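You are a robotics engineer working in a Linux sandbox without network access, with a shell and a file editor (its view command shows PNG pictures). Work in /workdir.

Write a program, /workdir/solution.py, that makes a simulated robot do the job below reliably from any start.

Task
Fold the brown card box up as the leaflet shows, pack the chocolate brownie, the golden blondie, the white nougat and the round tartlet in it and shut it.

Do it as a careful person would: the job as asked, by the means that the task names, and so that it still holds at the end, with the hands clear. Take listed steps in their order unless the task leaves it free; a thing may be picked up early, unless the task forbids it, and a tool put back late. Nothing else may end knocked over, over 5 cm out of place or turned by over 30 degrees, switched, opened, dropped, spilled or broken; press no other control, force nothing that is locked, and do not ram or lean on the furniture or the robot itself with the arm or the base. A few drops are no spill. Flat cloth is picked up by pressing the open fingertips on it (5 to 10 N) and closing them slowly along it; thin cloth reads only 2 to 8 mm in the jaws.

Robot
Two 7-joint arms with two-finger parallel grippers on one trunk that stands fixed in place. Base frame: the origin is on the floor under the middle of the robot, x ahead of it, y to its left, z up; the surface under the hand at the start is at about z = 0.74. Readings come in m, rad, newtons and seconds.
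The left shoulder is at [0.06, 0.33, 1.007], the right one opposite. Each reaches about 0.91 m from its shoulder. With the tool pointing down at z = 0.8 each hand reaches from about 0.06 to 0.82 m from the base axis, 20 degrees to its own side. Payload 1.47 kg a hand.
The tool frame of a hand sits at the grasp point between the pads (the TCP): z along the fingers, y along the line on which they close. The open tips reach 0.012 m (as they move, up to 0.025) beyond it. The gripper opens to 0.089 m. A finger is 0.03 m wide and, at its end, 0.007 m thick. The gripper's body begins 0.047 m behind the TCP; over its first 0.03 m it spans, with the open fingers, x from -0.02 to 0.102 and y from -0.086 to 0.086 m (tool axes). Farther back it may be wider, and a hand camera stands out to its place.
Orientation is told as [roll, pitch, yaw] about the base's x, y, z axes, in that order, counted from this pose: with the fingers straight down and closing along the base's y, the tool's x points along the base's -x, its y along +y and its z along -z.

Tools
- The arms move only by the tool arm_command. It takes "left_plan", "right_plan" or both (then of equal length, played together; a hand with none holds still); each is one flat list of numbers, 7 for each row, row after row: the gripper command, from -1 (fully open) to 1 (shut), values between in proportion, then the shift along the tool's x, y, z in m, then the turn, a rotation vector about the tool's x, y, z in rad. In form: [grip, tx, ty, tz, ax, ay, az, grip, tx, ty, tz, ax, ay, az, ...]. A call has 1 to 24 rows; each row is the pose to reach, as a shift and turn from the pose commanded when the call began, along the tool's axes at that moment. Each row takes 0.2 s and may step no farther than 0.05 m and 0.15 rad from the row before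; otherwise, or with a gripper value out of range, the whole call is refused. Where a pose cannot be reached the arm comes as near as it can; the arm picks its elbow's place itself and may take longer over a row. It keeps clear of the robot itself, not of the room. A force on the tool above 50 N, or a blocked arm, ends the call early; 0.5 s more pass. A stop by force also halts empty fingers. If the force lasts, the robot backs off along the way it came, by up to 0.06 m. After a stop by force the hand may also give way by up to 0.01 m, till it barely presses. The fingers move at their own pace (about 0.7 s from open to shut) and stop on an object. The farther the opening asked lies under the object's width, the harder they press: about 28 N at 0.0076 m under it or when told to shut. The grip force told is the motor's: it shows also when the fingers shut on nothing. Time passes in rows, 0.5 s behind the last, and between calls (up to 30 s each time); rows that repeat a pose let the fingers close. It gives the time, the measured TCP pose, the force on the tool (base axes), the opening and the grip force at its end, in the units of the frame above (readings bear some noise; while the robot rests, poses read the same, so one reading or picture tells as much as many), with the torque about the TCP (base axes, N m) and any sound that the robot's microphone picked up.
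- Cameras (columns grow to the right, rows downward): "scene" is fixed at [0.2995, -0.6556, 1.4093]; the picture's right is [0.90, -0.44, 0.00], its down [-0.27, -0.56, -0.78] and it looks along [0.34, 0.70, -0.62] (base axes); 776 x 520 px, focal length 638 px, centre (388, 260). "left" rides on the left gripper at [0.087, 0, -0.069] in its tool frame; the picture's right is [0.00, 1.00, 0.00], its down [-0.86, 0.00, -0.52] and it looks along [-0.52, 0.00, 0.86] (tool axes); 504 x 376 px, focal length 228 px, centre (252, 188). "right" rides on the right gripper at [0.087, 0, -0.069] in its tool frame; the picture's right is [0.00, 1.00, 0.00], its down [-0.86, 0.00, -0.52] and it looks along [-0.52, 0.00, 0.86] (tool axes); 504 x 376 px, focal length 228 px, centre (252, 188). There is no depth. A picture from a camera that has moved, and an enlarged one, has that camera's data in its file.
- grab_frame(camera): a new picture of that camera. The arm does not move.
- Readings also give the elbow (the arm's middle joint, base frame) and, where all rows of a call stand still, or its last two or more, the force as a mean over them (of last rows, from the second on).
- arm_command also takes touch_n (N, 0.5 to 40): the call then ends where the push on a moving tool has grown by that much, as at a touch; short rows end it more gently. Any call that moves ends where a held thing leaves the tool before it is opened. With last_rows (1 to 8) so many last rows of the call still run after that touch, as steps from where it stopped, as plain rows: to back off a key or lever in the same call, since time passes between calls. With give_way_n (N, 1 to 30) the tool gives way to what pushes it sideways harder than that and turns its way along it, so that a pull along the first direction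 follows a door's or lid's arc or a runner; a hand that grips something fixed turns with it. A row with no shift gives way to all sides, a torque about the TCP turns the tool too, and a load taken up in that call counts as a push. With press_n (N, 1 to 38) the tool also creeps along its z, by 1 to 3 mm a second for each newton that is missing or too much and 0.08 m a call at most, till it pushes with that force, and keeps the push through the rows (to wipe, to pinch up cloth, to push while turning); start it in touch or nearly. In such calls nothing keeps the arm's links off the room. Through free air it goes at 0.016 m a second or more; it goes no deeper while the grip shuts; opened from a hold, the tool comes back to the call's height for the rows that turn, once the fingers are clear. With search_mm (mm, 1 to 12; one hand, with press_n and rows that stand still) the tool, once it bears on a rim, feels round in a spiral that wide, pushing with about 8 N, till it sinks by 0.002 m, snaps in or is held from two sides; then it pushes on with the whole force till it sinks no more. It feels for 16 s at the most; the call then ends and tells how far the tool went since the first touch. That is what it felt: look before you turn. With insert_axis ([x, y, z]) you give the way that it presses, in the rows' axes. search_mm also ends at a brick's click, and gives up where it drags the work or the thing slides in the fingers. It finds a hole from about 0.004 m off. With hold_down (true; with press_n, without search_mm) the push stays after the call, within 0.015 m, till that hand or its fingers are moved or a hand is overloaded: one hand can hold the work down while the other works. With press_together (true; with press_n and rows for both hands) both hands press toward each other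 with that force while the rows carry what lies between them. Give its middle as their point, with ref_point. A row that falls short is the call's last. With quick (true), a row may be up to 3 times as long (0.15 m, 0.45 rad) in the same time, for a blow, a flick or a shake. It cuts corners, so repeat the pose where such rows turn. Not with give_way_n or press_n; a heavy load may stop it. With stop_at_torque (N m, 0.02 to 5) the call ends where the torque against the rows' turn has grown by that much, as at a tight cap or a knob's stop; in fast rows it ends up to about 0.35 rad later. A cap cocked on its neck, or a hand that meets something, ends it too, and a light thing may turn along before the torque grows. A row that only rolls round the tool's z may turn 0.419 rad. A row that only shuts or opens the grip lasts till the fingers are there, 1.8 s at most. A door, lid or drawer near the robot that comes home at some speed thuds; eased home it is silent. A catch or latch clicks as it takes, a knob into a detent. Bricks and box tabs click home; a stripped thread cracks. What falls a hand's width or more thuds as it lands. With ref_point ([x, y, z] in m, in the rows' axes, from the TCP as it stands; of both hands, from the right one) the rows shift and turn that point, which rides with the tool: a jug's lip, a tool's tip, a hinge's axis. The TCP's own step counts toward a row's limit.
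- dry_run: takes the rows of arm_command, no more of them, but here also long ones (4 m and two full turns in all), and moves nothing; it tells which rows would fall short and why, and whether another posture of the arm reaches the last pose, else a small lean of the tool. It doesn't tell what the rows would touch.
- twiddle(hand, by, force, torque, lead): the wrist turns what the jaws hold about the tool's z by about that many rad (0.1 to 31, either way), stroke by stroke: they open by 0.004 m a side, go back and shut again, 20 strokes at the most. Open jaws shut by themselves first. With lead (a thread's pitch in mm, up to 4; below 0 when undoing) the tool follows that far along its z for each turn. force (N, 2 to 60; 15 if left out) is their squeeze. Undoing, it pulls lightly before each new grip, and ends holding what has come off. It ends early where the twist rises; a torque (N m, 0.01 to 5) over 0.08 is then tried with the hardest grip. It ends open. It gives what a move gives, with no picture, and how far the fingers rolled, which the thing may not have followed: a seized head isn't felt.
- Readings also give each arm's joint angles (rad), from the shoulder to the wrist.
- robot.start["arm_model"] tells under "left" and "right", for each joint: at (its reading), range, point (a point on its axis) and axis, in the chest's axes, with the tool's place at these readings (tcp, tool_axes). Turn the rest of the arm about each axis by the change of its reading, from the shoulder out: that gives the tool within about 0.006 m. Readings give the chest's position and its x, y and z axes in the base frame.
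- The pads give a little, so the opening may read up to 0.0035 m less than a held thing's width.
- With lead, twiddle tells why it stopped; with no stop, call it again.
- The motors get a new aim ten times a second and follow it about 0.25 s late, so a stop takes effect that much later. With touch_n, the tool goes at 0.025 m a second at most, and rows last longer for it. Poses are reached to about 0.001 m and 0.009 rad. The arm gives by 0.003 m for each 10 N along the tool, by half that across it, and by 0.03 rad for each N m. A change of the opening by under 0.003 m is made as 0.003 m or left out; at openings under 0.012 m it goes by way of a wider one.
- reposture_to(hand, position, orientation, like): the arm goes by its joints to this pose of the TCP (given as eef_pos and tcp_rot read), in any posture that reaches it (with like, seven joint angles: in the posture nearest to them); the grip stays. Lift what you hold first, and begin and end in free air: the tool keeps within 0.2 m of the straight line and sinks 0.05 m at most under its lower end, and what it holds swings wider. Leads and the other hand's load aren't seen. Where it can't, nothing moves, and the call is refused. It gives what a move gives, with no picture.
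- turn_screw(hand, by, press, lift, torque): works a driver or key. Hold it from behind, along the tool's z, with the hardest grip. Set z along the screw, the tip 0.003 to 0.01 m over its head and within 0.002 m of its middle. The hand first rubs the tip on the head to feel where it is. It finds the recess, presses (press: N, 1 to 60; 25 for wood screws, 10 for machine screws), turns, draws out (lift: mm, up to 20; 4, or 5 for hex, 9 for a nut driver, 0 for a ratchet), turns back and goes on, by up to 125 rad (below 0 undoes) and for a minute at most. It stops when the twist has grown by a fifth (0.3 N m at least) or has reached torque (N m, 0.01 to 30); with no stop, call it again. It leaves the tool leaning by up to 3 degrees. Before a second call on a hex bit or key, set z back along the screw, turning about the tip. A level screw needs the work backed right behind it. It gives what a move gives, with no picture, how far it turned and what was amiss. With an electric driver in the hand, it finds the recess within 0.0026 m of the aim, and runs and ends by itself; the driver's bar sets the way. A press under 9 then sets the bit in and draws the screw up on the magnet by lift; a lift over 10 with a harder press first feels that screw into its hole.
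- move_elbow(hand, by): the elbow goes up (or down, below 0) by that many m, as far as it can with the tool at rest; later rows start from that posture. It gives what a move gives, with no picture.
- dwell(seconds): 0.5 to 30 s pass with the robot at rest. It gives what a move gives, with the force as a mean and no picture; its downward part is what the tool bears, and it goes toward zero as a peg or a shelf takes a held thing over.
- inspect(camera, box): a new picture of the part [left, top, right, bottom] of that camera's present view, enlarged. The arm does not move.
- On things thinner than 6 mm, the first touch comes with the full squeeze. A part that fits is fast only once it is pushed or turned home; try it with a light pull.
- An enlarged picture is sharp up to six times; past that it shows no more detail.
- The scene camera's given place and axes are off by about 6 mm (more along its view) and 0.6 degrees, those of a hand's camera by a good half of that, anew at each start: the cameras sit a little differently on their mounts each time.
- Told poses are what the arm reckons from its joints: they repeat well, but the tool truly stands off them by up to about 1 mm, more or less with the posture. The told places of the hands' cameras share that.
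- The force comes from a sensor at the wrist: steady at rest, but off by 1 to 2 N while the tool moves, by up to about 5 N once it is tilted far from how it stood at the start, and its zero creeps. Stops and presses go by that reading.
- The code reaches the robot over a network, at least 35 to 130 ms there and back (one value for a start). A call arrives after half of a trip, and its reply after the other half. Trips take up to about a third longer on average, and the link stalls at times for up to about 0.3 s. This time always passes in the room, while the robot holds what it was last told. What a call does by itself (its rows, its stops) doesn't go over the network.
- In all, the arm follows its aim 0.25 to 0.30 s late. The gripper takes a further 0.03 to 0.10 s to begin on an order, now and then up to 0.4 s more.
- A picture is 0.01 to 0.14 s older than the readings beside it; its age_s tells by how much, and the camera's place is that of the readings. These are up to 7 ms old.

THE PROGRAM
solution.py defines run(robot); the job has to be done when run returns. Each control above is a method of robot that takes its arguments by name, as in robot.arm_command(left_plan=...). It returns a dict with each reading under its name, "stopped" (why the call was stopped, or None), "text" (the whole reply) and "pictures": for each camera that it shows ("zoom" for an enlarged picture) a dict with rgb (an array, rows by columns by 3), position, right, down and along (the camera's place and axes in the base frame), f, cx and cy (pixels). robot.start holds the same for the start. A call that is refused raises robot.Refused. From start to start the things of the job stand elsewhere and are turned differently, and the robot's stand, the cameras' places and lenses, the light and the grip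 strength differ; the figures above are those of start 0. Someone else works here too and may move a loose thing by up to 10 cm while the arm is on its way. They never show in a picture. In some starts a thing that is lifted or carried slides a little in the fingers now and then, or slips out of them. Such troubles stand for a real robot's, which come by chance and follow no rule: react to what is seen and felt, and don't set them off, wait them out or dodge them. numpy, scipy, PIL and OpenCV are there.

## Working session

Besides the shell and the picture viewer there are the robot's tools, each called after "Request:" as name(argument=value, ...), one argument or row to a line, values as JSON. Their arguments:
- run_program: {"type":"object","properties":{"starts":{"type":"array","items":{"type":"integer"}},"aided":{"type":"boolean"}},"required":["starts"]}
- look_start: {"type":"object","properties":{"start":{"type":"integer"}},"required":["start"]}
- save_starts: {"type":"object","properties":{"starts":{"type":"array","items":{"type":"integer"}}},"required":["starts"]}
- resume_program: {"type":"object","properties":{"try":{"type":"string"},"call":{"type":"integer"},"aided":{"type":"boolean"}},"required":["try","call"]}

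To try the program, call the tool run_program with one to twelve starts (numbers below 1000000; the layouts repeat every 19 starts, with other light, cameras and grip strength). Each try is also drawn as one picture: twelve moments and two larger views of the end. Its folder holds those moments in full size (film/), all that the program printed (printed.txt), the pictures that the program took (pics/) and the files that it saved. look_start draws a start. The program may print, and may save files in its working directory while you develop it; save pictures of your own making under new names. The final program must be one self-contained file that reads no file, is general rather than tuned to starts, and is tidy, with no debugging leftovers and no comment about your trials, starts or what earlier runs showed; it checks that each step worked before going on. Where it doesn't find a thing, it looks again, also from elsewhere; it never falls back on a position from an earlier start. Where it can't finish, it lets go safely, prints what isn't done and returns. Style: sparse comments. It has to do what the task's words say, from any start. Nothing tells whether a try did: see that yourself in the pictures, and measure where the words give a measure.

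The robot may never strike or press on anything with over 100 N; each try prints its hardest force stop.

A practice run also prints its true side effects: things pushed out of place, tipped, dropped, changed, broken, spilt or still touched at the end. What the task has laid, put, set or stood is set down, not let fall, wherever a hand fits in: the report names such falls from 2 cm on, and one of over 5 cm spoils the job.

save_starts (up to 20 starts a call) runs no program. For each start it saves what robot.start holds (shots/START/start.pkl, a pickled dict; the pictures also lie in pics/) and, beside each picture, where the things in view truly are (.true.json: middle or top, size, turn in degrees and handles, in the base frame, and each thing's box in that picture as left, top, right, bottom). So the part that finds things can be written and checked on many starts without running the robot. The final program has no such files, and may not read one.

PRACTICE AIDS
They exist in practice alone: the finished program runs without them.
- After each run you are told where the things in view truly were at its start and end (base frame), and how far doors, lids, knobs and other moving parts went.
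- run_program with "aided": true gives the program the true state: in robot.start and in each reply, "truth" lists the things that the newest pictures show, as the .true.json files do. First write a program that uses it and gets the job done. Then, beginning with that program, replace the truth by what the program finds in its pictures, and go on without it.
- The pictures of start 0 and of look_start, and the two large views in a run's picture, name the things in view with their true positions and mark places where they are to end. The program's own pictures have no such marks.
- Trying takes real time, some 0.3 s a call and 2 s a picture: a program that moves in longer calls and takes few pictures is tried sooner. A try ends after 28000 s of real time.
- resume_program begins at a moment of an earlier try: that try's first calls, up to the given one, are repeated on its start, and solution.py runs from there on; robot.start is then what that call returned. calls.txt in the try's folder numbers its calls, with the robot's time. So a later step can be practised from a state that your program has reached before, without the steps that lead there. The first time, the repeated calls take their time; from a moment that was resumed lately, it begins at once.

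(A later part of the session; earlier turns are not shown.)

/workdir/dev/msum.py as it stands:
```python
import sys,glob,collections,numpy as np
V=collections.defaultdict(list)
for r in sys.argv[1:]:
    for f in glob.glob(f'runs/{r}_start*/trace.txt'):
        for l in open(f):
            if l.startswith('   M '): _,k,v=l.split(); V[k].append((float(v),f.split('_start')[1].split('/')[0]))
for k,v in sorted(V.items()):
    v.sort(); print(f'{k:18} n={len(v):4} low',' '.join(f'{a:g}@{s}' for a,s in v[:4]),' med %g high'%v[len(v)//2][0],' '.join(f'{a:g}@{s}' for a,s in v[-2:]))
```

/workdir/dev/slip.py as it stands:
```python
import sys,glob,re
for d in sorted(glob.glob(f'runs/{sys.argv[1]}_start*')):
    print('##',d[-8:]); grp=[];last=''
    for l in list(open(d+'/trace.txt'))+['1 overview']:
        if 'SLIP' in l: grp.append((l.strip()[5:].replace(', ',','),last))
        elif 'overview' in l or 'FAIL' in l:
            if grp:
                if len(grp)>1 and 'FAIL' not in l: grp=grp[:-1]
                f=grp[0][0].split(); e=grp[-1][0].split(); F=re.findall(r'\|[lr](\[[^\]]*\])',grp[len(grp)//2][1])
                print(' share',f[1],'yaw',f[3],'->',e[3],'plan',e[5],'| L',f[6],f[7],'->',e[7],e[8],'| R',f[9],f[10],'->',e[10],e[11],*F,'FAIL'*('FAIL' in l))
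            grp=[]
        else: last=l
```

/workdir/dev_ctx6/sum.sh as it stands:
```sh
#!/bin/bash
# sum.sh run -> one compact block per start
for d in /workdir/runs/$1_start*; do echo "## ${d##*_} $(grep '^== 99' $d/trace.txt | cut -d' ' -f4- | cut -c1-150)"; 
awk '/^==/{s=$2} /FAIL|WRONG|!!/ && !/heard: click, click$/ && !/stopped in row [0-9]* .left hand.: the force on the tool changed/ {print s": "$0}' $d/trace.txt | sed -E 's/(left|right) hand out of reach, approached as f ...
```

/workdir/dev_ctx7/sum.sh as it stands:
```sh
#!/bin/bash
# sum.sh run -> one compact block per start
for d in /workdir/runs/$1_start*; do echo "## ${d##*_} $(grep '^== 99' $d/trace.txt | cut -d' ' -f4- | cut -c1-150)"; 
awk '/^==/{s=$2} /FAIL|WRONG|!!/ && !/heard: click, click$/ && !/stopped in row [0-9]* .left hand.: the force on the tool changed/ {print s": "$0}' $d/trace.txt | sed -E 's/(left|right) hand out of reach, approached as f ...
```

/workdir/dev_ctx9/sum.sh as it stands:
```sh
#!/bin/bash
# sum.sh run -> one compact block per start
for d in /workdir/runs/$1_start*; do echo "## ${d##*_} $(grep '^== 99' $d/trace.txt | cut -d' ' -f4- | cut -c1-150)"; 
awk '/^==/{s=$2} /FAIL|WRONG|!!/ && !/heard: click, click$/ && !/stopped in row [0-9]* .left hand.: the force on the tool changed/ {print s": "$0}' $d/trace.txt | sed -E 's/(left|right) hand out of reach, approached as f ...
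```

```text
truly, at the end (base frame, m): brown card box inside top [0.47, -0.166, 0.743], turned -105.0 degrees; square board middle [0.546, 0.185, 0.745], turned 53.0 degrees; brown card box right side middle [0.446, -0.25, 0.764], turned to 89.6 degrees (shut 90.0, open 0.0); brown card box right lid wing middle [0.45, -0.247, 0.766], turned to 87.6 degrees (shut 90.0, open 0.0); brown card box right back ear middle [0.522, -0.243, 0.764], turned to 94.0 degrees (shut 90.0, open 0.0); brown card box right front ear middle [0.382, -0.204, 0.764], turned to 89.6 degrees (shut 90.0, open 0.0); brown card box lid middle [0.473, -0.167, 0.783], turned to 92.9 degrees (shut 90.0, open 0.0); brown card box left side middle [0.49, -0.082, 0.764], turned to 89.6 degrees (shut 90.0, open 0.0); brown card box left lid wing middle [0.492, -0.087, 0.766], turned to 87.6 degrees (shut 90.0, open 0.0); brown card box wall top middle [0.397, -0.147, 0.787], turned to 87.5 degrees (shut 90.0, open 0.0); brown card box back wall middle [0.542, -0.185, 0.764], turned to 89.8 degrees (shut 90.0, open 0.0); brown card box inner wall middle [0.401, -0.148, 0.765], turned to 91.6 degrees (shut 90.0, open 0.0); brown card box lid flap middle [0.404, -0.149, 0.762], turned to 87.3 degrees (shut 90.0, open 0.0); brown card box front wall middle [0.394, -0.147, 0.764], turned to 89.4 degrees (shut 90.0, open 0.0)
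truly, parts that move: brown card box left back ear turns from 90 (shut) to 0 (open) degrees: 0 at the start, -10.2 to 164.1 on the way, 93.2 at the end; brown card box back wall turns from 90 (shut) to 0 (open) degrees: -0 at the start, -2.1 to 90.7 on the way, 89.8 at the end; brown card box left lid wing turns from 90 (shut) to 0 (open) degrees: 0 at the start, 0 to 94.8 on the way, 87.6 at the end; brown card box lid turns from 90 (shut) to 0 (open) degrees: 0 at the start, -1.8 to 92.9 on the way, 92.9 at the end; brown card box left side turns from 90 (shut) to 0 (open) degrees: 0 at the start, 0 to 139.3 on the way, 89.6 at the end; brown card box right back ear turns from 90 (shut) to 0 (open) degrees: 0 at the start, -11.2 to 162.1 on the way, 94 at the end; brown card box lid flap turns from 90 (shut) to 0 (open) degrees: 0 at the start, 0 to 120.2 on the way, 87.3 at the end; brown card box right lid wing turns from 90 (shut) to 0 (open) degrees: 0 at the start, 0 to 94.2 on the way, 87.6 at the end
t=776 bw=90 fw=89 iw=92 lbe=93 lfe=90 llw=88 ls=90 lid=93 lf=87 rbe=94 rfe=90 rlw=88 rs=90 wt=88 [33, 38, 13] [-34, 35, 13] [35, -22, 13] [-34, -25, 13]

start 199: the program ran to its end; ended at 774 s after 461 calls; force stops 0; side effects: none; picture: runs/088_start199/film.png
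truly, at the start (base frame, m): brown card box middle [0.422, -0.156, 0.741], turned 172.0 degrees; chocolate brownie middle [0.443, 0.319, 0.76], turned -129.0 degrees; brown card box inside top [0.421, -0.157, 0.743], turned 172.0 degrees; golden blondie middle [0.381, 0.253, 0.76], turned -139.0 degrees; white nougat middle [0.509, 0.257, 0.76], turned -136.0 degrees; round tartlet middle [0.447, 0.191, 0.76], turned -133.0 degrees; brown card box front wall middle [0.435, -0.057, 0.741], turned to -0.0 degrees (shut 90.0, open 0.0); brown card box right front ear middle [0.327, -0.04, 0.741], turned to -0.0 degrees (shut 90.0, open 0.0); brown card box wall top middle [0.438, -0.032, 0.741], turned to -0.0 degrees (shut 90.0, open 0.0); brown card box right side middle [0.313, -0.141, 0.741], turned to 0.0 degrees (shut 90.0, open 0.0); square board middle [0.445, 0.255, 0.745], turned -133.0 degrees; brown card box inner wall middle [0.442, -0.006, 0.741], turned to 0.0 degrees (shut 90.0, open 0.0); brown card box left front ear middle [0.543, -0.07, 0.741], turned to -0.0 degrees (shut 90.0, open 0.0); brown card box back wall middle [0.408, -0.254, 0.741], turned to -0.0 degrees (shut 90.0, open 0.0); brown card box right back ear middle [0.3, -0.239, 0.741], turned to 0.0 degrees (shut 90.0, open 0.0); brown card box left side middle [0.53, -0.17, 0.741], turned to 0.0 degrees (shut 90.0, open 0.0)
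truly, at the end (base frame, m): brown card box inside top [0.441, -0.164, 0.743], turned -105.0 degrees; square board middle [0.445, 0.255, 0.745], turned -133.0 degrees; brown card box right side middle [0.417, -0.247, 0.764], turned to 89.9 degrees (shut 90.0, open 0.0); brown card box right lid wing middle [0.422, -0.245, 0.766], turned to 87.6 degrees (shut 90.0, open 0.0); brown card box right back ear middle [0.491, -0.241, 0.764], turned to 96.5 degrees (shut 90.0, open 0.0); brown card box right front ear middle [0.353, -0.2, 0.764], turned to 89.6 degrees (shut 90.0, open 0.0); brown card box left side middle [0.462, -0.08, 0.764], turned to 89.8 degrees (shut 90.0, open 0.0); brown card box lid middle [0.445, -0.165, 0.783], turned to 94.3 degrees (shut 90.0, open 0.0); brown card box left lid wing middle [0.465, -0.085, 0.766], turned to 87.6 degrees (shut 90.0, open 0.0); brown card box back wall middle [0.514, -0.184, 0.764], turned to 88.3 degrees (shut 90.0, open 0.0); brown card box wall top middle [0.368, -0.144, 0.787], turned to 89.6 degrees (shut 90.0, open 0.0); brown card box inner wall middle [0.372, -0.145, 0.764], turned to 89.5 degrees (shut 90.0, open 0.0); brown card box lid flap middle [0.376, -0.147, 0.762], turned to 85.5 degrees (shut 90.0, open 0.0); brown card box front wall middle [0.365, -0.144, 0.764], turned to 89.3 degrees (shut 90.0, open 0.0)
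truly, parts that move: brown card box front wall turns from 90 (shut) to 0 (open) degrees: -0 at the start, -0.1 to 91.5 on the way, 89.3 at the end; brown card box right front ear turns from 90 (shut) to 0 (open) degrees: -0 at the start, -19.1 to 148.5 on the way, 89.6 at the end; brown card box wall top turns from 90 (shut) to 0 (open) degrees: -0 at the start, -0 to 93.7 on the way, 89.6 at the end; brown card box right side turns from 90 (shut) to 0 (open) degrees: 0 at the start, 0 to 142.9 on the way, 89.9 at the end; brown card box inner wall turns from 90 (shut) to 0 (open) degrees: 0 at the start, 0 to 123.5 on the way, 89.5 at the end; brown card box left front ear turns from 90 (shut) to 0 (open) degrees: -0 at the start, -11.1 to 148.7 on the way, 89.6 at the end; brown card box back wall turns from 90 (shut) to 0 (open) degrees: -0 at the start, -2.1 to 90.7 on the way, 88.3 at the end; brown card box right back ear turns from 90 (shut) to 0 (open) degrees: 0 at the start, -19.1 to 164.2 on the way, 96.5 at the end
t=774 bw=88 fw=89 iw=90 lbe=96 lfe=90 llw=88 ls=90 lid=94 lf=86 rbe=96 rfe=90 rlw=88 rs=90 wt=90 [34, 36, 13] [-33, 36, 13] [35, -23, 13] [-33, -27, 13]

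start 206: the program ran to its end; ended at 765 s after 445 calls; force stops 0; side effects: none; picture: runs/088_start206/film.png
truly, at the start (base frame, m): brown card box middle [0.436, -0.208, 0.741], turned -167.0 degrees; chocolate brownie middle [0.523, 0.054, 0.76], turned 86.0 degrees; brown card box inside top [0.437, -0.21, 0.743], turned -167.0 degrees; golden blondie middle [0.536, 0.143, 0.76], turned 76.0 degrees; white nougat middle [0.434, 0.067, 0.76], turned 79.0 degrees; round tartlet middle [0.447, 0.156, 0.76], turned 82.0 degrees; square board middle [0.485, 0.105, 0.745], turned 82.0 degrees; brown card box front wall middle [0.413, -0.112, 0.741], turned to -0.0 degrees (shut 90.0, open 0.0); brown card box right side middle [0.33, -0.234, 0.741], turned to 0.0 degrees (shut 90.0, open 0.0); brown card box wall top middle [0.407, -0.087, 0.741], turned to -0.0 degrees (shut 90.0, open 0.0); brown card box inner wall middle [0.401, -0.062, 0.741], turned to 0.0 degrees (shut 90.0, open 0.0); brown card box back wall middle [0.459, -0.305, 0.741], turned to -0.0 degrees (shut 90.0, open 0.0); brown card box left side middle [0.543, -0.183, 0.741], turned to 0.0 degrees (shut 90.0, open 0.0); brown card box right front ear middle [0.307, -0.135, 0.741], turned to -0.0 degrees (shut 90.0, open 0.0); brown card box left front ear middle [0.519, -0.084, 0.741], turned to -0.0 degrees (shut 90.0, open 0.0); brown card box right back ear middle [0.353, -0.33, 0.741], turned to 0.0 degrees (shut 90.0, open 0.0)
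truly, at the end (base frame, m): brown card box inside top [0.459, -0.164, 0.743], turned -105.0 degrees; square board middle [0.485, 0.105, 0.745], turned 82.0 degrees; brown card box right side middle [0.434, -0.248, 0.764], turned to 89.7 degrees (shut 90.0, open 0.0); brown card box right lid wing middle [0.439, -0.245, 0.766], turned to 87.6 degrees (shut 90.0, open 0.0); brown card box right back ear middle [0.51, -0.242, 0.764], turned to 94.5 degrees (shut 90.0, open 0.0); brown card box right front ear middle [0.371, -0.201, 0.764], turned to 89.6 degrees (shut 90.0, open 0.0); brown card box lid middle [0.463, -0.165, 0.783], turned to 93.4 degrees (shut 90.0, open 0.0); brown card box left side middle [0.48, -0.08, 0.764], turned to 89.7 degrees (shut 90.0, open 0.0); brown card box left lid wing middle [0.482, -0.085, 0.766], turned to 87.6 degrees (shut 90.0, open 0.0); brown card box back wall middle [0.531, -0.184, 0.764], turned to 89.3 degrees (shut 90.0, open 0.0); brown card box wall top middle [0.386, -0.145, 0.787], turned to 89.7 degrees (shut 90.0, open 0.0); brown card box inner wall middle [0.39, -0.146, 0.764], turned to 89.4 degrees (shut 90.0, open 0.0); brown card box lid flap middle [0.394, -0.147, 0.762], turned to 86.6 degrees (shut 90.0, open 0.0); brown card box front wall middle [0.383, -0.144, 0.764], turned to 89.3 degrees (shut 90.0, open 0.0)
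truly, parts that move: brown card box front wall turns from 90 (shut) to 0 (open) degrees: -0 at the start, -0.1 to 91.5 on the way, 89.3 at the end; brown card box right side turns from 90 (shut) to 0 (open) degrees: 0 at the start, 0 to 141.7 on the way, 89.7 at the end; brown card box wall top turns from 90 (shut) to 0 (open) degrees: -0 at the start, -0 to 93.8 on the way, 89.7 at the end; brown card box inner wall turns from 90 (shut) to 0 (open) degrees: 0 at the start, 0 to 127 on the way, 89.4 at the end; brown card box back wall turns from 90 (shut) to 0 (open) degrees: -0 at the start, -2 to 90.7 on the way, 89.3 at the end; brown card box left side turns from 90 (shut) to 0 (open) degrees: 0 at the start, 0 to 139.2 on the way, 89.7 at the end; brown card box right front ear turns from 90 (shut) to 0 (open) degrees: -0 at the start, -15.9 to 147.7 on the way, 89.6 at the end; brown card box left front ear turns from 90 (shut) to 0 (open) degrees: -0 at the start, -10 to 148.2 on the way, 89.6 at the end
t=765 bw=89 fw=89 iw=89 lbe=94 lfe=90 llw=88 ls=90 lid=93 lf=87 rbe=94 rfe=90 rlw=88 rs=90 wt=90 [34, 37, 13] [-33, 38, 13] [34, -23, 13] [-36, -25, 13]

start 11: the program ran to its end; ended at 723 s after 411 calls; force stops 0; side effects: none; picture: runs/088_start11/film.png
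truly, at the start (base frame, m): brown card box middle [0.436, -0.214, 0.741], turned -126.0 degrees; chocolate brownie middle [0.378, 0.179, 0.76], turned -58.0 degrees; brown card box inside top [0.438, -0.215, 0.743], turned -126.0 degrees; golden blondie middle [0.42, 0.099, 0.76], turned -68.0 degrees; white nougat middle [0.457, 0.221, 0.76], turned -65.0 degrees; round tartlet middle [0.499, 0.142, 0.76], turned -62.0 degrees; brown card box back wall middle [0.516, -0.273, 0.741], turned to -0.0 degrees (shut 90.0, open 0.0); brown card box left side middle [0.501, -0.126, 0.741], turned to 0.0 degrees (shut 90.0, open 0.0); brown card box left back ear middle [0.58, -0.185, 0.741], turned to 0.0 degrees (shut 90.0, open 0.0); square board middle [0.439, 0.16, 0.745], turned -62.0 degrees; brown card box front wall middle [0.356, -0.156, 0.741], turned to -0.0 degrees (shut 90.0, open 0.0); brown card box right side middle [0.372, -0.303, 0.741], turned to 0.0 degrees (shut 90.0, open 0.0); brown card box right back ear middle [0.452, -0.361, 0.741], turned to 0.0 degrees (shut 90.0, open 0.0); brown card box left front ear middle [0.418, -0.066, 0.741], turned to -0.0 degrees (shut 90.0, open 0.0); brown card box wall top middle [0.335, -0.141, 0.741], turned to -0.0 degrees (shut 90.0, open 0.0); brown card box lid middle [0.592, -0.328, 0.741], turned to 0.0 degrees (shut 90.0, open 0.0)
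truly, at the end (base frame, m): brown card box inside top [0.419, -0.166, 0.743], turned -105.0 degrees; square board middle [0.439, 0.16, 0.745], turned -62.0 degrees; brown card box right side middle [0.395, -0.249, 0.764], turned to 89.7 degrees (shut 90.0, open 0.0); brown card box right lid wing middle [0.399, -0.246, 0.766], turned to 87.6 degrees (shut 90.0, open 0.0); brown card box right back ear middle [0.469, -0.243, 0.764], turned to 96.2 degrees (shut 90.0, open 0.0); brown card box right front ear middle [0.332, -0.202, 0.764], turned to 89.6 degrees (shut 90.0, open 0.0); brown card box lid middle [0.423, -0.167, 0.783], turned to 92.9 degrees (shut 90.0, open 0.0); brown card box left side middle [0.441, -0.082, 0.764], turned to 89.8 degrees (shut 90.0, open 0.0); brown card box back wall middle [0.492, -0.186, 0.764], turned to 89.8 degrees (shut 90.0, open 0.0); brown card box left lid wing middle [0.442, -0.087, 0.766], turned to 87.6 degrees (shut 90.0, open 0.0); brown card box wall top middle [0.347, -0.146, 0.787], turned to 88.2 degrees (shut 90.0, open 0.0); brown card box inner wall middle [0.35, -0.147, 0.765], turned to 90.9 degrees (shut 90.0, open 0.0); brown card box lid flap middle [0.354, -0.148, 0.762], turned to 87.3 degrees (shut 90.0, open 0.0); brown card box front wall middle [0.344, -0.145, 0.764], turned to 89.3 degrees (shut 90.0, open 0.0)
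truly, parts that move: brown card box back wall turns from 90 (shut) to 0 (open) degrees: -0 at the start, -0.8 to 90.8 on the way, 89.8 at the end; brown card box left side turns from 90 (shut) to 0 (open) degrees: 0 at the start, 0 to 139.2 on the way, 89.8 at the end; brown card box left back ear turns from 90 (shut) to 0 (open) degrees: 0 at the start, -10 to 163.7 on the way, 96.7 at the end; brown card box front wall turns from 90 (shut) to 0 (open) degrees: -0 at the start, -0.1 to 90.8 on the way, 89.3 at the end; brown card box right side turns from 90 (shut) to 0 (open) degrees: 0 at the start, 0 to 145.1 on the way, 89.7 at the end; brown card box right back ear turns from 90 (shut) to 0 (open) degrees: 0 at the start, -25 to 163.6 on the way, 96.2 at the end; brown card box left front ear turns from 90 (shut) to 0 (open) degrees: -0 at the start, -10 to 147.7 on the way, 89.6 at the end; brown card box wall top turns from 90 (shut) to 0 (open) degrees: -0 at the start, -0 to 92.2 on the way, 88.2 at the end
t=723 bw=90 fw=89 iw=91 lbe=97 lfe=90 llw=88 ls=90 lid=93 lf=87 rbe=96 rfe=90 rlw=88 rs=90 wt=88 [36, 41, 13] [-32, 41, 13] [35, -20, 13] [-34, -24, 13]

start 200: the program ran to its end; ended at 833 s after 491 calls; force stops 0; side effects: none; picture: runs/088_start200/film.png
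truly, at the start (base frame, m): brown card box middle [0.623, -0.272, 0.741], turned -155.0 degrees; chocolate brownie middle [0.675, 0.223, 0.76], turned 173.0 degrees; brown card box inside top [0.624, -0.273, 0.743], turned -155.0 degrees; golden blondie middle [0.587, 0.239, 0.76], turned 163.0 degrees; white nougat middle [0.659, 0.134, 0.76], turned 166.0 degrees; round tartlet middle [0.57, 0.151, 0.76], turned 169.0 degrees; brown card box right front ear middle [0.482, -0.225, 0.741], turned to -0.0 degrees (shut 90.0, open 0.0); brown card box inner wall middle [0.56, -0.135, 0.741], turned to 0.0 degrees (shut 90.0, open 0.0); brown card box wall top middle [0.571, -0.158, 0.741], turned to -0.0 degrees (shut 90.0, open 0.0); brown card box front wall middle [0.582, -0.182, 0.741], turned to -0.0 degrees (shut 90.0, open 0.0); square board middle [0.623, 0.187, 0.745], turned 169.0 degrees; brown card box right side middle [0.524, -0.318, 0.741], turned to 0.0 degrees (shut 90.0, open 0.0); brown card box left front ear middle [0.68, -0.134, 0.741], turned to -0.0 degrees (shut 90.0, open 0.0); brown card box left side middle [0.722, -0.226, 0.741], turned to 0.0 degrees (shut 90.0, open 0.0); brown card box right back ear middle [0.566, -0.407, 0.741], turned to 0.0 degrees (shut 90.0, open 0.0); brown card box back wall middle [0.665, -0.362, 0.741], turned to -0.0 degrees (shut 90.0, open 0.0)
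truly, at the end (base frame, m): brown card box inside top [0.562, -0.18, 0.743], turned -106.0 degrees; square board middle [0.623, 0.187, 0.745], turned 169.0 degrees; brown card box right side middle [0.538, -0.263, 0.764], turned to 89.7 degrees (shut 90.0, open 0.0); brown card box right lid wing middle [0.542, -0.26, 0.766], turned to 87.6 degrees (shut 90.0, open 0.0); brown card box right front ear middle [0.475, -0.215, 0.764], turned to 89.6 degrees (shut 90.0, open 0.0); brown card box right back ear middle [0.613, -0.257, 0.764], turned to 94.1 degrees (shut 90.0, open 0.0); brown card box wall top middle [0.49, -0.159, 0.787], turned to 89.7 degrees (shut 90.0, open 0.0); brown card box lid middle [0.566, -0.181, 0.783], turned to 93.3 degrees (shut 90.0, open 0.0); brown card box inner wall middle [0.494, -0.161, 0.764], turned to 89.4 degrees (shut 90.0, open 0.0); brown card box front wall middle [0.487, -0.159, 0.764], turned to 89.4 degrees (shut 90.0, open 0.0); brown card box lid flap middle [0.497, -0.162, 0.762], turned to 86.7 degrees (shut 90.0, open 0.0); brown card box left side middle [0.584, -0.096, 0.764], turned to 89.7 degrees (shut 90.0, open 0.0); brown card box left lid wing middle [0.586, -0.1, 0.766], turned to 87.6 degrees (shut 90.0, open 0.0); brown card box back wall middle [0.635, -0.2, 0.764], turned to 89.3 degrees (shut 90.0, open 0.0)
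truly, parts that move: brown card box right front ear turns from 90 (shut) to 0 (open) degrees: -0 at the start, -12.5 to 147.9 on the way, 89.6 at the end; brown card box inner wall turns from 90 (shut) to 0 (open) degrees: 0 at the start, 0 to 123.7 on the way, 89.4 at the end; brown card box wall top turns from 90 (shut) to 0 (open) degrees: -0 at the start, -0 to 93.7 on the way, 89.7 at the end; brown card box front wall turns from 90 (shut) to 0 (open) degrees: -0 at the start, -0.1 to 92 on the way, 89.4 at the end; brown card box right side turns from 90 (shut) to 0 (open) degrees: 0 at the start, 0 to 140.4 on the way, 89.7 at the end; brown card box left front ear turns from 90 (shut) to 0 (open) degrees: -0 at the start, -8.2 to 147.6 on the way, 89.6 at the end; brown card box left side turns from 90 (shut) to 0 (open) degrees: 0 at the start, 0 to 138.3 on the way, 89.7 at the end; brown card box right back ear turns from 90 (shut) to 0 (open) degrees: 0 at the start, -12.5 to 161 on the way, 94.1 at the end
t=833 bw=89 fw=89 iw=89 lbe=95 lfe=90 llw=88 ls=90 lid=93 lf=87 rbe=94 rfe=90 rlw=88 rs=90 wt=90 [35, 36, 13] [-33, -19, 13] [36, -19, 13] [-32, -82, 13]

start 193: the program ran to its end; ended at 732 s after 420 calls; force stops 0; side effects: none; picture: runs/088_start193/film.png
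truly, at the start (base frame, m): brown card box middle [0.493, -0.055, 0.741], turned -148.0 degrees; chocolate brownie middle [0.401, 0.326, 0.76], turned -67.0 degrees; brown card box inside top [0.494, -0.056, 0.743], turned -148.0 degrees; golden blondie middle [0.43, 0.241, 0.76], turned -77.0 degrees; white nougat middle [0.486, 0.356, 0.76], turned -74.0 degrees; round tartlet middle [0.515, 0.27, 0.76], turned -71.0 degrees; brown card box left side middle [0.585, 0.003, 0.741], turned to 0.0 degrees (shut 90.0, open 0.0); brown card box front wall middle [0.44, 0.029, 0.741], turned to -0.0 degrees (shut 90.0, open 0.0); brown card box back wall middle [0.546, -0.139, 0.741], turned to -0.0 degrees (shut 90.0, open 0.0); brown card box left front ear middle [0.531, 0.089, 0.741], turned to -0.0 degrees (shut 90.0, open 0.0); brown card box left back ear middle [0.638, -0.081, 0.741], turned to 0.0 degrees (shut 90.0, open 0.0); brown card box wall top middle [0.426, 0.051, 0.741], turned to -0.0 degrees (shut 90.0, open 0.0); brown card box right side middle [0.4, -0.113, 0.741], turned to 0.0 degrees (shut 90.0, open 0.0); brown card box inner wall middle [0.413, 0.073, 0.741], turned to 0.0 degrees (shut 90.0, open 0.0); brown card box right front ear middle [0.347, -0.027, 0.741], turned to -0.0 degrees (shut 90.0, open 0.0); brown card box right back ear middle [0.453, -0.196, 0.741], turned to 0.0 degrees (shut 90.0, open 0.0)
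truly, at the end (base frame, m): brown card box middle [0.471, -0.164, 0.741], turned -106.0 degrees; brown card box inside top [0.472, -0.165, 0.743], turned -106.0 degrees; square board middle [0.458, 0.298, 0.745], turned -71.0 degrees; brown card box right side middle [0.447, -0.248, 0.764], turned to 89.7 degrees (shut 90.0, open 0.0); brown card box right lid wing middle [0.451, -0.245, 0.766], turned to 87.6 degrees (shut 90.0, open 0.0); brown card box right back ear middle [0.522, -0.242, 0.764], turned to 94.7 degrees (shut 90.0, open 0.0); brown card box right front ear middle [0.384, -0.2, 0.764], turned to 89.6 degrees (shut 90.0, open 0.0); brown card box lid middle [0.475, -0.166, 0.783], turned to 92.8 degrees (shut 90.0, open 0.0); brown card box left side middle [0.494, -0.081, 0.764], turned to 89.7 degrees (shut 90.0, open 0.0); brown card box left lid wing middle [0.496, -0.085, 0.766], turned to 87.6 degrees (shut 90.0, open 0.0); brown card box wall top middle [0.4, -0.144, 0.787], turned to 83.3 degrees (shut 90.0, open 0.0); brown card box back wall middle [0.544, -0.185, 0.764], turned to 89.8 degrees (shut 90.0, open 0.0); brown card box inner wall middle [0.403, -0.145, 0.765], turned to 95.7 degrees (shut 90.0, open 0.0); brown card box lid flap middle [0.407, -0.146, 0.762], turned to 87.4 degrees (shut 90.0, open 0.0); brown card box front wall middle [0.397, -0.143, 0.764], turned to 89.4 degrees (shut 90.0, open 0.0)
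truly, parts that move: brown card box left side turns from 90 (shut) to 0 (open) degrees: 0 at the start, 0 to 140.1 on the way, 89.7 at the end; brown card box front wall turns from 90 (shut) to 0 (open) degrees: -0 at the start, -0 to 92.1 on the way, 89.4 at the end; brown card box back wall turns from 90 (shut) to 0 (open) degrees: -0 at the start, -2.1 to 90.7 on the way, 89.8 at the end; brown card box left front ear turns from 90 (shut) to 0 (open) degrees: -0 at the start, -11.8 to 149.4 on the way, 89.6 at the end; brown card box left back ear turns from 90 (shut) to 0 (open) degrees: 0 at the start, -11.8 to 161.4 on the way, 95 at the end; brown card box wall top turns from 90 (shut) to 0 (open) degrees: -0 at the start, -0 to 88 on the way, 83.3 at the end; brown card box right side turns from 90 (shut) to 0 (open) degrees: 0 at the start, 0 to 142 on the way, 89.7 at the end; brown card box inner wall turns from 90 (shut) to 0 (open) degrees: 0 at the start, 0 to 123 on the way, 95.7 at the end
t=732 bw=90 fw=89 iw=96 lbe=95 lfe=90 llw=88 ls=90 lid=93 lf=87 rbe=95 rfe=90 rlw=88 rs=90 wt=83 [34, 35, 13] [-35, 36, 13] [34, -24, 13] [-35, -29, 13]

start 205: the program ran to its end; ended at 771 s after 429 calls; force stops 0; side effects: none; picture: runs/088_start205/film.png
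truly, at the start (base frame, m): brown card box middle [0.529, -0.219, 0.741], turned -150.0 degrees; chocolate brownie middle [0.577, 0.079, 0.76], turned 67.0 degrees; brown card box inside top [0.53, -0.22, 0.743], turned -150.0 degrees; golden blondie middle [0.618, 0.159, 0.76], turned 57.0 degrees; white nougat middle [0.497, 0.119, 0.76], turned 60.0 degrees; round tartlet middle [0.537, 0.2, 0.76], turned 63.0 degrees; brown card box right side middle [0.435, -0.274, 0.741], turned to 0.0 degrees (shut 90.0, open 0.0); brown card box right back ear middle [0.485, -0.359, 0.741], turned to 0.0 degrees (shut 90.0, open 0.0); brown card box right front ear middle [0.384, -0.186, 0.741], turned to -0.0 degrees (shut 90.0, open 0.0); brown card box back wall middle [0.579, -0.305, 0.741], turned to -0.0 degrees (shut 90.0, open 0.0); brown card box front wall middle [0.479, -0.133, 0.741], turned to -0.0 degrees (shut 90.0, open 0.0); square board middle [0.557, 0.139, 0.745], turned 63.0 degrees; brown card box wall top middle [0.466, -0.111, 0.741], turned to -0.0 degrees (shut 90.0, open 0.0); brown card box inner wall middle [0.453, -0.089, 0.741], turned to 0.0 degrees (shut 90.0, open 0.0); brown card box left side middle [0.624, -0.164, 0.741], turned to 0.0 degrees (shut 90.0, open 0.0); brown card box right lid wing middle [0.542, -0.438, 0.741], turned to 0.0 degrees (shut 90.0, open 0.0)
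truly, at the end (base frame, m): brown card box inside top [0.47, -0.166, 0.743], turned -105.0 degrees; square board middle [0.557, 0.139, 0.745], turned 63.0 degrees; brown card box right side middle [0.446, -0.249, 0.764], turned to 89.6 degrees (shut 90.0, open 0.0); brown card box right lid wing middle [0.45, -0.246, 0.766], turned to 87.6 degrees (shut 90.0, open 0.0); brown card box right back ear middle [0.522, -0.243, 0.764], turned to 93.9 degrees (shut 90.0, open 0.0); brown card box right front ear middle [0.383, -0.203, 0.764], turned to 89.6 degrees (shut 90.0, open 0.0); brown card box lid middle [0.473, -0.166, 0.783], turned to 92.9 degrees (shut 90.0, open 0.0); brown card box left side middle [0.491, -0.081, 0.764], turned to 89.6 degrees (shut 90.0, open 0.0); brown card box left lid wing middle [0.493, -0.086, 0.766], turned to 87.6 degrees (shut 90.0, open 0.0); brown card box wall top middle [0.397, -0.146, 0.787], turned to 89.1 degrees (shut 90.0, open 0.0); brown card box back wall middle [0.543, -0.185, 0.764], turned to 89.7 degrees (shut 90.0, open 0.0); brown card box inner wall middle [0.401, -0.147, 0.764], turned to 90.0 degrees (shut 90.0, open 0.0); brown card box lid flap middle [0.405, -0.148, 0.762], turned to 87.2 degrees (shut 90.0, open 0.0); brown card box front wall middle [0.394, -0.145, 0.764], turned to 89.3 degrees (shut 90.0, open 0.0)
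truly, parts that move: brown card box right side turns from 90 (shut) to 0 (open) degrees: 0 at the start, 0 to 140.7 on the way, 89.6 at the end; brown card box right back ear turns from 90 (shut) to 0 (open) degrees: 0 at the start, -13 to 161.2 on the way, 93.9 at the end; brown card box right front ear turns from 90 (shut) to 0 (open) degrees: -0 at the start, -13.1 to 149 on the way, 89.6 at the end; brown card box back wall turns from 90 (shut) to 0 (open) degrees: -0 at the start, -2.1 to 90.7 on the way, 89.7 at the end; brown card box front wall turns from 90 (shut) to 0 (open) degrees: -0 at the start, -0.1 to 91.5 on the way, 89.3 at the end; brown card box wall top turns from 90 (shut) to 0 (open) degrees: -0 at the start, -0 to 93.8 on the way, 89.1 at the end; brown card box inner wall turns from 90 (shut) to 0 (open) degrees: 0 at the start, 0 to 124.7 on the way, 90 at the end; brown card box left side turns from 90 (shut) to 0 (open) degrees: 0 at the start, 0 to 139.2 on the way, 89.6 at the end
t=771 bw=90 fw=89 iw=90 lbe=94 lfe=90 llw=88 ls=90 lid=93 lf=87 rbe=94 rfe=90 rlw=88 rs=90 wt=89 [35, 35, 13] [-33, 33, 13] [35, -23, 13] [-35, -26, 13]
```

```bash
cd /workdir; cp dev/cand3.py solution.py; python3 dev/msum.py 088; python3 dev/slip.py 088 | cut -c1-130 | awk '/^##/{s=$2; next} {print s,$0}' | sed 's/share [0-9.]* //' | awk '{z=0; for(i=1;i<=NF;i++) if ($i ~ /^z/ && substr($i,2)+0<1.5) z=1; n++; if(z) print} END{print n" drags"}'; dev/sum.sh 088 20 | grep -v "held thing left the tool\|WRONG gauge lid 89 9" | cut -c1-110
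```

```text
ang_earTrue        n=  48 low 82@206 85@11 85@11 85@191  med 94 high 94@206 97@199
ang_lidTrue        n=  24 low 67@205 68@11 68@191 68@194  med 88 high 89@205 89@206
ang_sideFalse      n=  24 low 80@11 80@191 80@193 80@194  med 82 high 82@206 84@11
ang_sideTrue       n=  24 low 80@11 80@191 80@193 80@194  med 82 high 82@206 84@11
cal_miss           n=  12 low 0.332@200 0.339@191 0.356@194 0.371@196  med 0.408 high 0.56@197 0.823@11
carried            n=  36 low 13.371@193 14.493@191 14.592@195 14.695@197  med 17.824 high 18.998@197 19.185@195
find_blondie       n=  14 low 0.511@205 0.526@205 0.713@197 0.733@206  med 0.759 high 0.871@200 0.872@196
find_box           n=  50 low 0.503@197 0.507@197 0.507@197 0.525@197  med 0.684 high 0.791@196 0.796@193
find_brownie       n=  12 low 0.761@200 0.767@194 0.783@205 0.807@11  med 0.835 high 0.888@191 0.89@196
find_nougat        n=  12 low 0.778@194 0.843@206 0.863@193 0.913@195  med 0.963 high 0.978@198 0.986@205
find_tartlet       n=  12 low 0.815@194 0.909@193 0.921@206 0.935@11  med 0.941 high 0.959@199 0.961@191
flap_w             n=  36 low 2.6@194 2.7@196 2.7@205 2.7@205  med 3.2 high 3.3@196 3.3@197
front_force        n=  12 low 4.867@205 4.869@11 4.926@198 5.102@191  med 5.482 high 5.921@199 5.967@194
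gauge_ear          n=  48 low 0.539@194 0.543@194 0.717@196 0.721@198  med 0.888 high 0.986@191 0.986@205
gauge_lid          n=  24 low 0.487@198 0.509@11 0.522@196 0.534@197  med 0.794 high 0.88@11 0.934@193
gauge_side         n=  48 low 0.603@194 0.614@194 0.654@194 0.723@194  med 0.887 high 0.988@205 0.991@205
hover_blondie      n=  13 low 0.751@205 0.752@198 0.775@11 0.834@193  med 0.861 high 0.882@198 0.899@196
hover_brownie      n=  13 low 0.699@197 0.703@200 0.714@197 0.747@11  med 0.801 high 0.87@198 0.874@191
hover_nougat       n=  12 low 0.784@206 0.791@195 0.816@200 0.865@194  med 0.896 high 0.943@197 0.943@205
hover_tartlet      n=  12 low 0.829@206 0.85@191 0.851@198 0.913@195  med 0.927 high 0.938@199 0.944@193
landed             n=  48 low 0.73@200 0.74@195 0.741@196 0.75@194  med 0.91 high 1@205 1@206
locate             n= 167 low 0.574@194 0.581@11 0.586@11 0.593@194  med 0.839 high 0.928@199 0.929@199
locked_before_40   n=  12 low 0@11 0@191 0@193 0@194  med 0 high 0@205 0@206
locked_before_45   n=  24 low 1@11 1@11 1@191 1@191  med 1 high 1@206 1@206
locked_mid         n=  12 low 1@11 1@191 1@193 1@194  med 1 high 1@205 1@206
overhang           n=  12 low -118.084@206 -93.38@199 -83.285@194 -79.026@191  med -74.28 high -17.957@196 -17.369@200
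place_off          n=  48 low 0.139@196 0.249@191 0.462@193 0.469@200  med 1.479 high 4.61@200 5.09@205
rim                n=  12 low 0.539@197 0.549@198 0.557@199 0.569@193  med 0.602 high 0.858@196 0.953@200
squeeze            n= 145 low 0.9@11 0.9@196 1.1@191 1.1@199  med 2 high 4@197 4.2@197
tray_w             n= 336 low 9.5@191 9.5@191 9.5@191 9.5@191  med 9.6 high 9.7@200 10.3@198
unmoved            n=  48 low 0.587@200 0.599@195 0.602@200 0.611@199  med 0.86 high 0.962@196 0.964@194
_start11  yaw -126 -> -113 plan -110 | L [-114,-96] [0,3] -> [-4,-4] z1.2 | R [114,96] [-4,6] -> [-16,6] z2.2 [1,3,8] [3,0,6] 
38 drags
## start11 call 411 t=723 bw=90 fw=89 iw=91 lbe=97 lfe=90 llw=88 ls=90 lid=93 lf=87 rbe=96 rfe=90 rlw=88 rs=90
## start191 call 467 t=827 bw=90 fw=89 iw=90 lbe=94 lfe=90 llw=88 ls=90 lid=92 lf=88 rbe=94 rfe=90 rlw=88 rs=9
## start193 call 420 t=732 bw=90 fw=89 iw=96 lbe=95 lfe=90 llw=88 ls=90 lid=93 lf=87 rbe=95 rfe=90 rlw=88 rs=9
## start194 call 460 t=799 bw=90 fw=89 iw=90 lbe=94 lfe=90 llw=88 ls=90 lid=93 lf=88 rbe=94 rfe=90 rlw=88 rs=9
## start195 call 473 t=825 bw=90 fw=89 iw=90 lbe=94 lfe=90 llw=88 ls=90 lid=93 lf=87 rbe=94 rfe=90 rlw=88 rs=9
## start196 call 510 t=879 bw=89 fw=89 iw=90 lbe=94 lfe=90 llw=88 ls=90 lid=94 lf=86 rbe=94 rfe=90 rlw=88 rs=9
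## start197 call 468 t=784 bw=90 fw=89 iw=90 lbe=95 lfe=90 llw=88 ls=90 lid=93 lf=87 rbe=96 rfe=90 rlw=88 rs=9
## start198 call 469 t=776 bw=90 fw=89 iw=92 lbe=93 lfe=90 llw=88 ls=90 lid=93 lf=87 rbe=94 rfe=90 rlw=88 rs=9
## start199 call 461 t=774 bw=88 fw=89 iw=90 lbe=96 lfe=90 llw=88 ls=90 lid=94 lf=86 rbe=96 rfe=90 rlw=88 rs=9
12: WRONG gauge lid 88 94
## start200 call 491 t=833 bw=89 fw=89 iw=89 lbe=95 lfe=90 llw=88 ls=90 lid=93 lf=87 rbe=94 rfe=90 rlw=88 rs=9
## start205 call 429 t=771 bw=90 fw=89 iw=90 lbe=94 lfe=90 llw=88 ls=90 lid=93 lf=87 rbe=94 rfe=90 rlw=88 rs=9
## start206 call 445 t=765 bw=89 fw=89 iw=89 lbe=94 lfe=90 llw=88 ls=90 lid=93 lf=87 rbe=94 rfe=90 rlw=88 rs=9
```

```bash
cd /workdir; for s in 196 200; do echo "# $s"; grep -E "landed .* true|^== 1[2-4]" runs/088_start$s/trace.txt | cut -c1-60; awk '/^== 12/,/^== 99/' runs/088_start$s/trace.txt | grep -E "box\[|blondie\[|tartlet\[" | sed -E 's/\|[lr]\[[^|!]*//g' | cut -c1-200; done
```

```text
# 196
   landed [32. 34.  0.] true [33. 33. 13.]
   landed [-38.  34.   0.] true [-35.  33.  13.]
   landed [ 32. -26.   0.] true [ 35. -26.  13.]
   landed [-32. -26.   0.] true [-34. -27.  13.]
== 12 shutting the lid call 442 t=761 bw=39 fw=89 iw=90 lbe=
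== 13 pushing the box in from the edge call 492 t=851 bw=89 
== 14 taking the hands away call 507 t=872 bw=89 fw=89 iw=90
454 go5:1555<raise_lid:1290 box[0.494,-0.17,0.741]-105/0 lid=7
458 go5:1555<wings_in:1301 bw=91 brownie[0.516,-0.212,0.753]164/0 blondie[0.533,-0.146,0.753]165/0
460 go5:1555<both:1306 box[0.483,-0.17,0.741]-105/0 brownie[0.506,-0.211,0.753]165/0 blondie[0.523,-0.146,0.753]164/0 llw=86 lid=38 rlw=94 tartlet[0.464,-0.13,0.753]137/0 nougat[0.448,-0.197,0.753]165
461 go5:1555<both:1306 box[0.474,-0.167,0.741]-104/0 brownie[0.499,-0.208,0.753]166/0 blondie[0.515,-0.143,0.753]165/0 llw=95 lid=67 rlw=98 tartlet[0.453,-0.127,0.753]138/0 nougat[0.443,-0.195,0.753]1
476 go5:1555<tuck_in:1336 box[0.472,-0.165,0.741]-105/0 brownie[0.497,-0.207,0.753]165/0 nougat[0.441,-0.193,0.753]166/0
498 go5:1555<push_in:1365 box[0.508,-0.177,0.741]-105/0 brownie[0.533,-0.218,0.753]165/0 nougat[0.477,-0.204,0.753]165/0
# 200
   landed [32. 32.  0.] true [34. 34. 13.]
   landed [-34.  34.   0.] true [-34.  33.  13.]
   landed [ 28. -22.   0.] true [ 35. -22.  13.]
   landed [-38. -26.   0.] true [-33. -26.  13.]
== 12 shutting the lid call 423 t=717 bw=40 fw=89 iw=89 lbe=
== 13 pushing the box in from the edge call 473 t=804 bw=89 
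== 14 taking the hands away call 488 t=826 bw=89 fw=89 iw=89
435 go5:1555<raise_lid:1290 box[0.529,-0.171,0.741]-106/0 brownie[0.551,-0.212,0.753]165/0 lid=7
441 go5:1555<both:1306 box[0.519,-0.169,0.741]-105/0 brownie[0.543,-0.211,0.753]166/0 blondie[0.561,-0.145,0.753]165/0 llw=87 lid=36 rlw=92 tartlet[0.503,-0.13,0.753]170/0 nougat[0.489,-0.197,0.753]16
442 go5:1555<both:1306 box[0.508,-0.165,0.741]-105/0 brownie[0.533,-0.207,0.753]166/0 blondie[0.551,-0.142,0.753]164/0 llw=100 lid=67 rlw=96 tartlet[0.49,-0.125,0.753]169/0 nougat[0.48,-0.193,0.753]16
457 go5:1555<tuck_in:1336 box[0.505,-0.164,0.741]-105/0 brownie[0.53,-0.207,0.753]166/0 nougat[0.477,-0.193,0.753]166/0
479 go5:1555<push_in:1365 box[0.561,-0.179,0.741]-106/0 brownie[0.585,-0.222,0.753]165/0 nougat[0.532,-0.208,0.753]165/0
```

```bash
cd /workdir && ls dev && cat dev/a[0-7].py > /tmp/final.py && wc /tmp/final.py && python3 -m py_compile /tmp/final.py && cat dev/sheet2.py
```

```text
a0.py
a1.py
a2.py
a3.py
a4.py
a5.py
a6.py
a7.py
b.sh
cal.py
cal2.py
cal3.py
cand3.py
core.py
d0.py
data.py
dbg.py
dragsim.py
ed.py
ev.py
ev2.py
ev3.py
ev4.py
ev5.py
fake.py
final_candidate_1.py
final_candidate_2.py
l6.sh
last.sh
margins.py
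mk.sh
mkset.py
mont.py
mounts.pkl
msum.py
old
ortho.py
p.sh
poses.json
probe_grip.py
s0.py
s1.py
s2.py
s3.py
s4.py
s5.py
sheet.py
sheet2.py
sheet3.py
show.py
showi.py
slip.py
smoke.py
sum.sh
t1.py
t146.py
t2.py
t3.py
top.py
trk.py
v1.py
x1.py
x2.py
x3.py
x4.py
x5.py
 1418  8658 61858 /tmp/final.py
import glob,os
from PIL import Image, ImageDraw
dirs=sorted(glob.glob('runs/079_start*')+glob.glob('runs/080_start*'))
W,H=252,188
A=Image.new('RGB',(W*6,H*4));E=A.copy()
for i,d in enumerate(dirs):
    pics=sorted(glob.glob(d+'/pics/*.png'),key=lambda p:int(os.path.basename(p).split('_')[0]))
    names=[os.path.basename(p).split('_')[1][:-4] for p in pics]
    ks=[k for k in range(1,len(pics)) if names[k]=='zoom' and names[k-1]=='left']
    im=Image.open(pics[ks[-1]]).convert('RGB').resize((W,H));ImageDraw.Draw(im).text((4,4),d[-3:]+f' n={len(ks)}',fill='yellow')
    A.paste(im,(i%6*W,i//6*H))
    kz=[k for k in range(len(pics)) if names[k]=='zoom']
    im=Image.open(pics[kz[-2]]).convert('RGB').resize((W,H));ImageDraw.Draw(im).text((4,4),d[-3:],fill='yellow')
    E.paste(im,(i%6*W,i//6*H))
    print(d[-3:],'left-only box views',len(ks),'lefts between:',[sum(n=='left' for n in names[a:b]) for a,b in zip(ks,ks[1:])],'two-hand views',sum(names[k]=='zoom' and names[k-1]=='right' for k in range(1,len(pics))))
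A.save('view/packed.png');E.save('view/ends.png')
```

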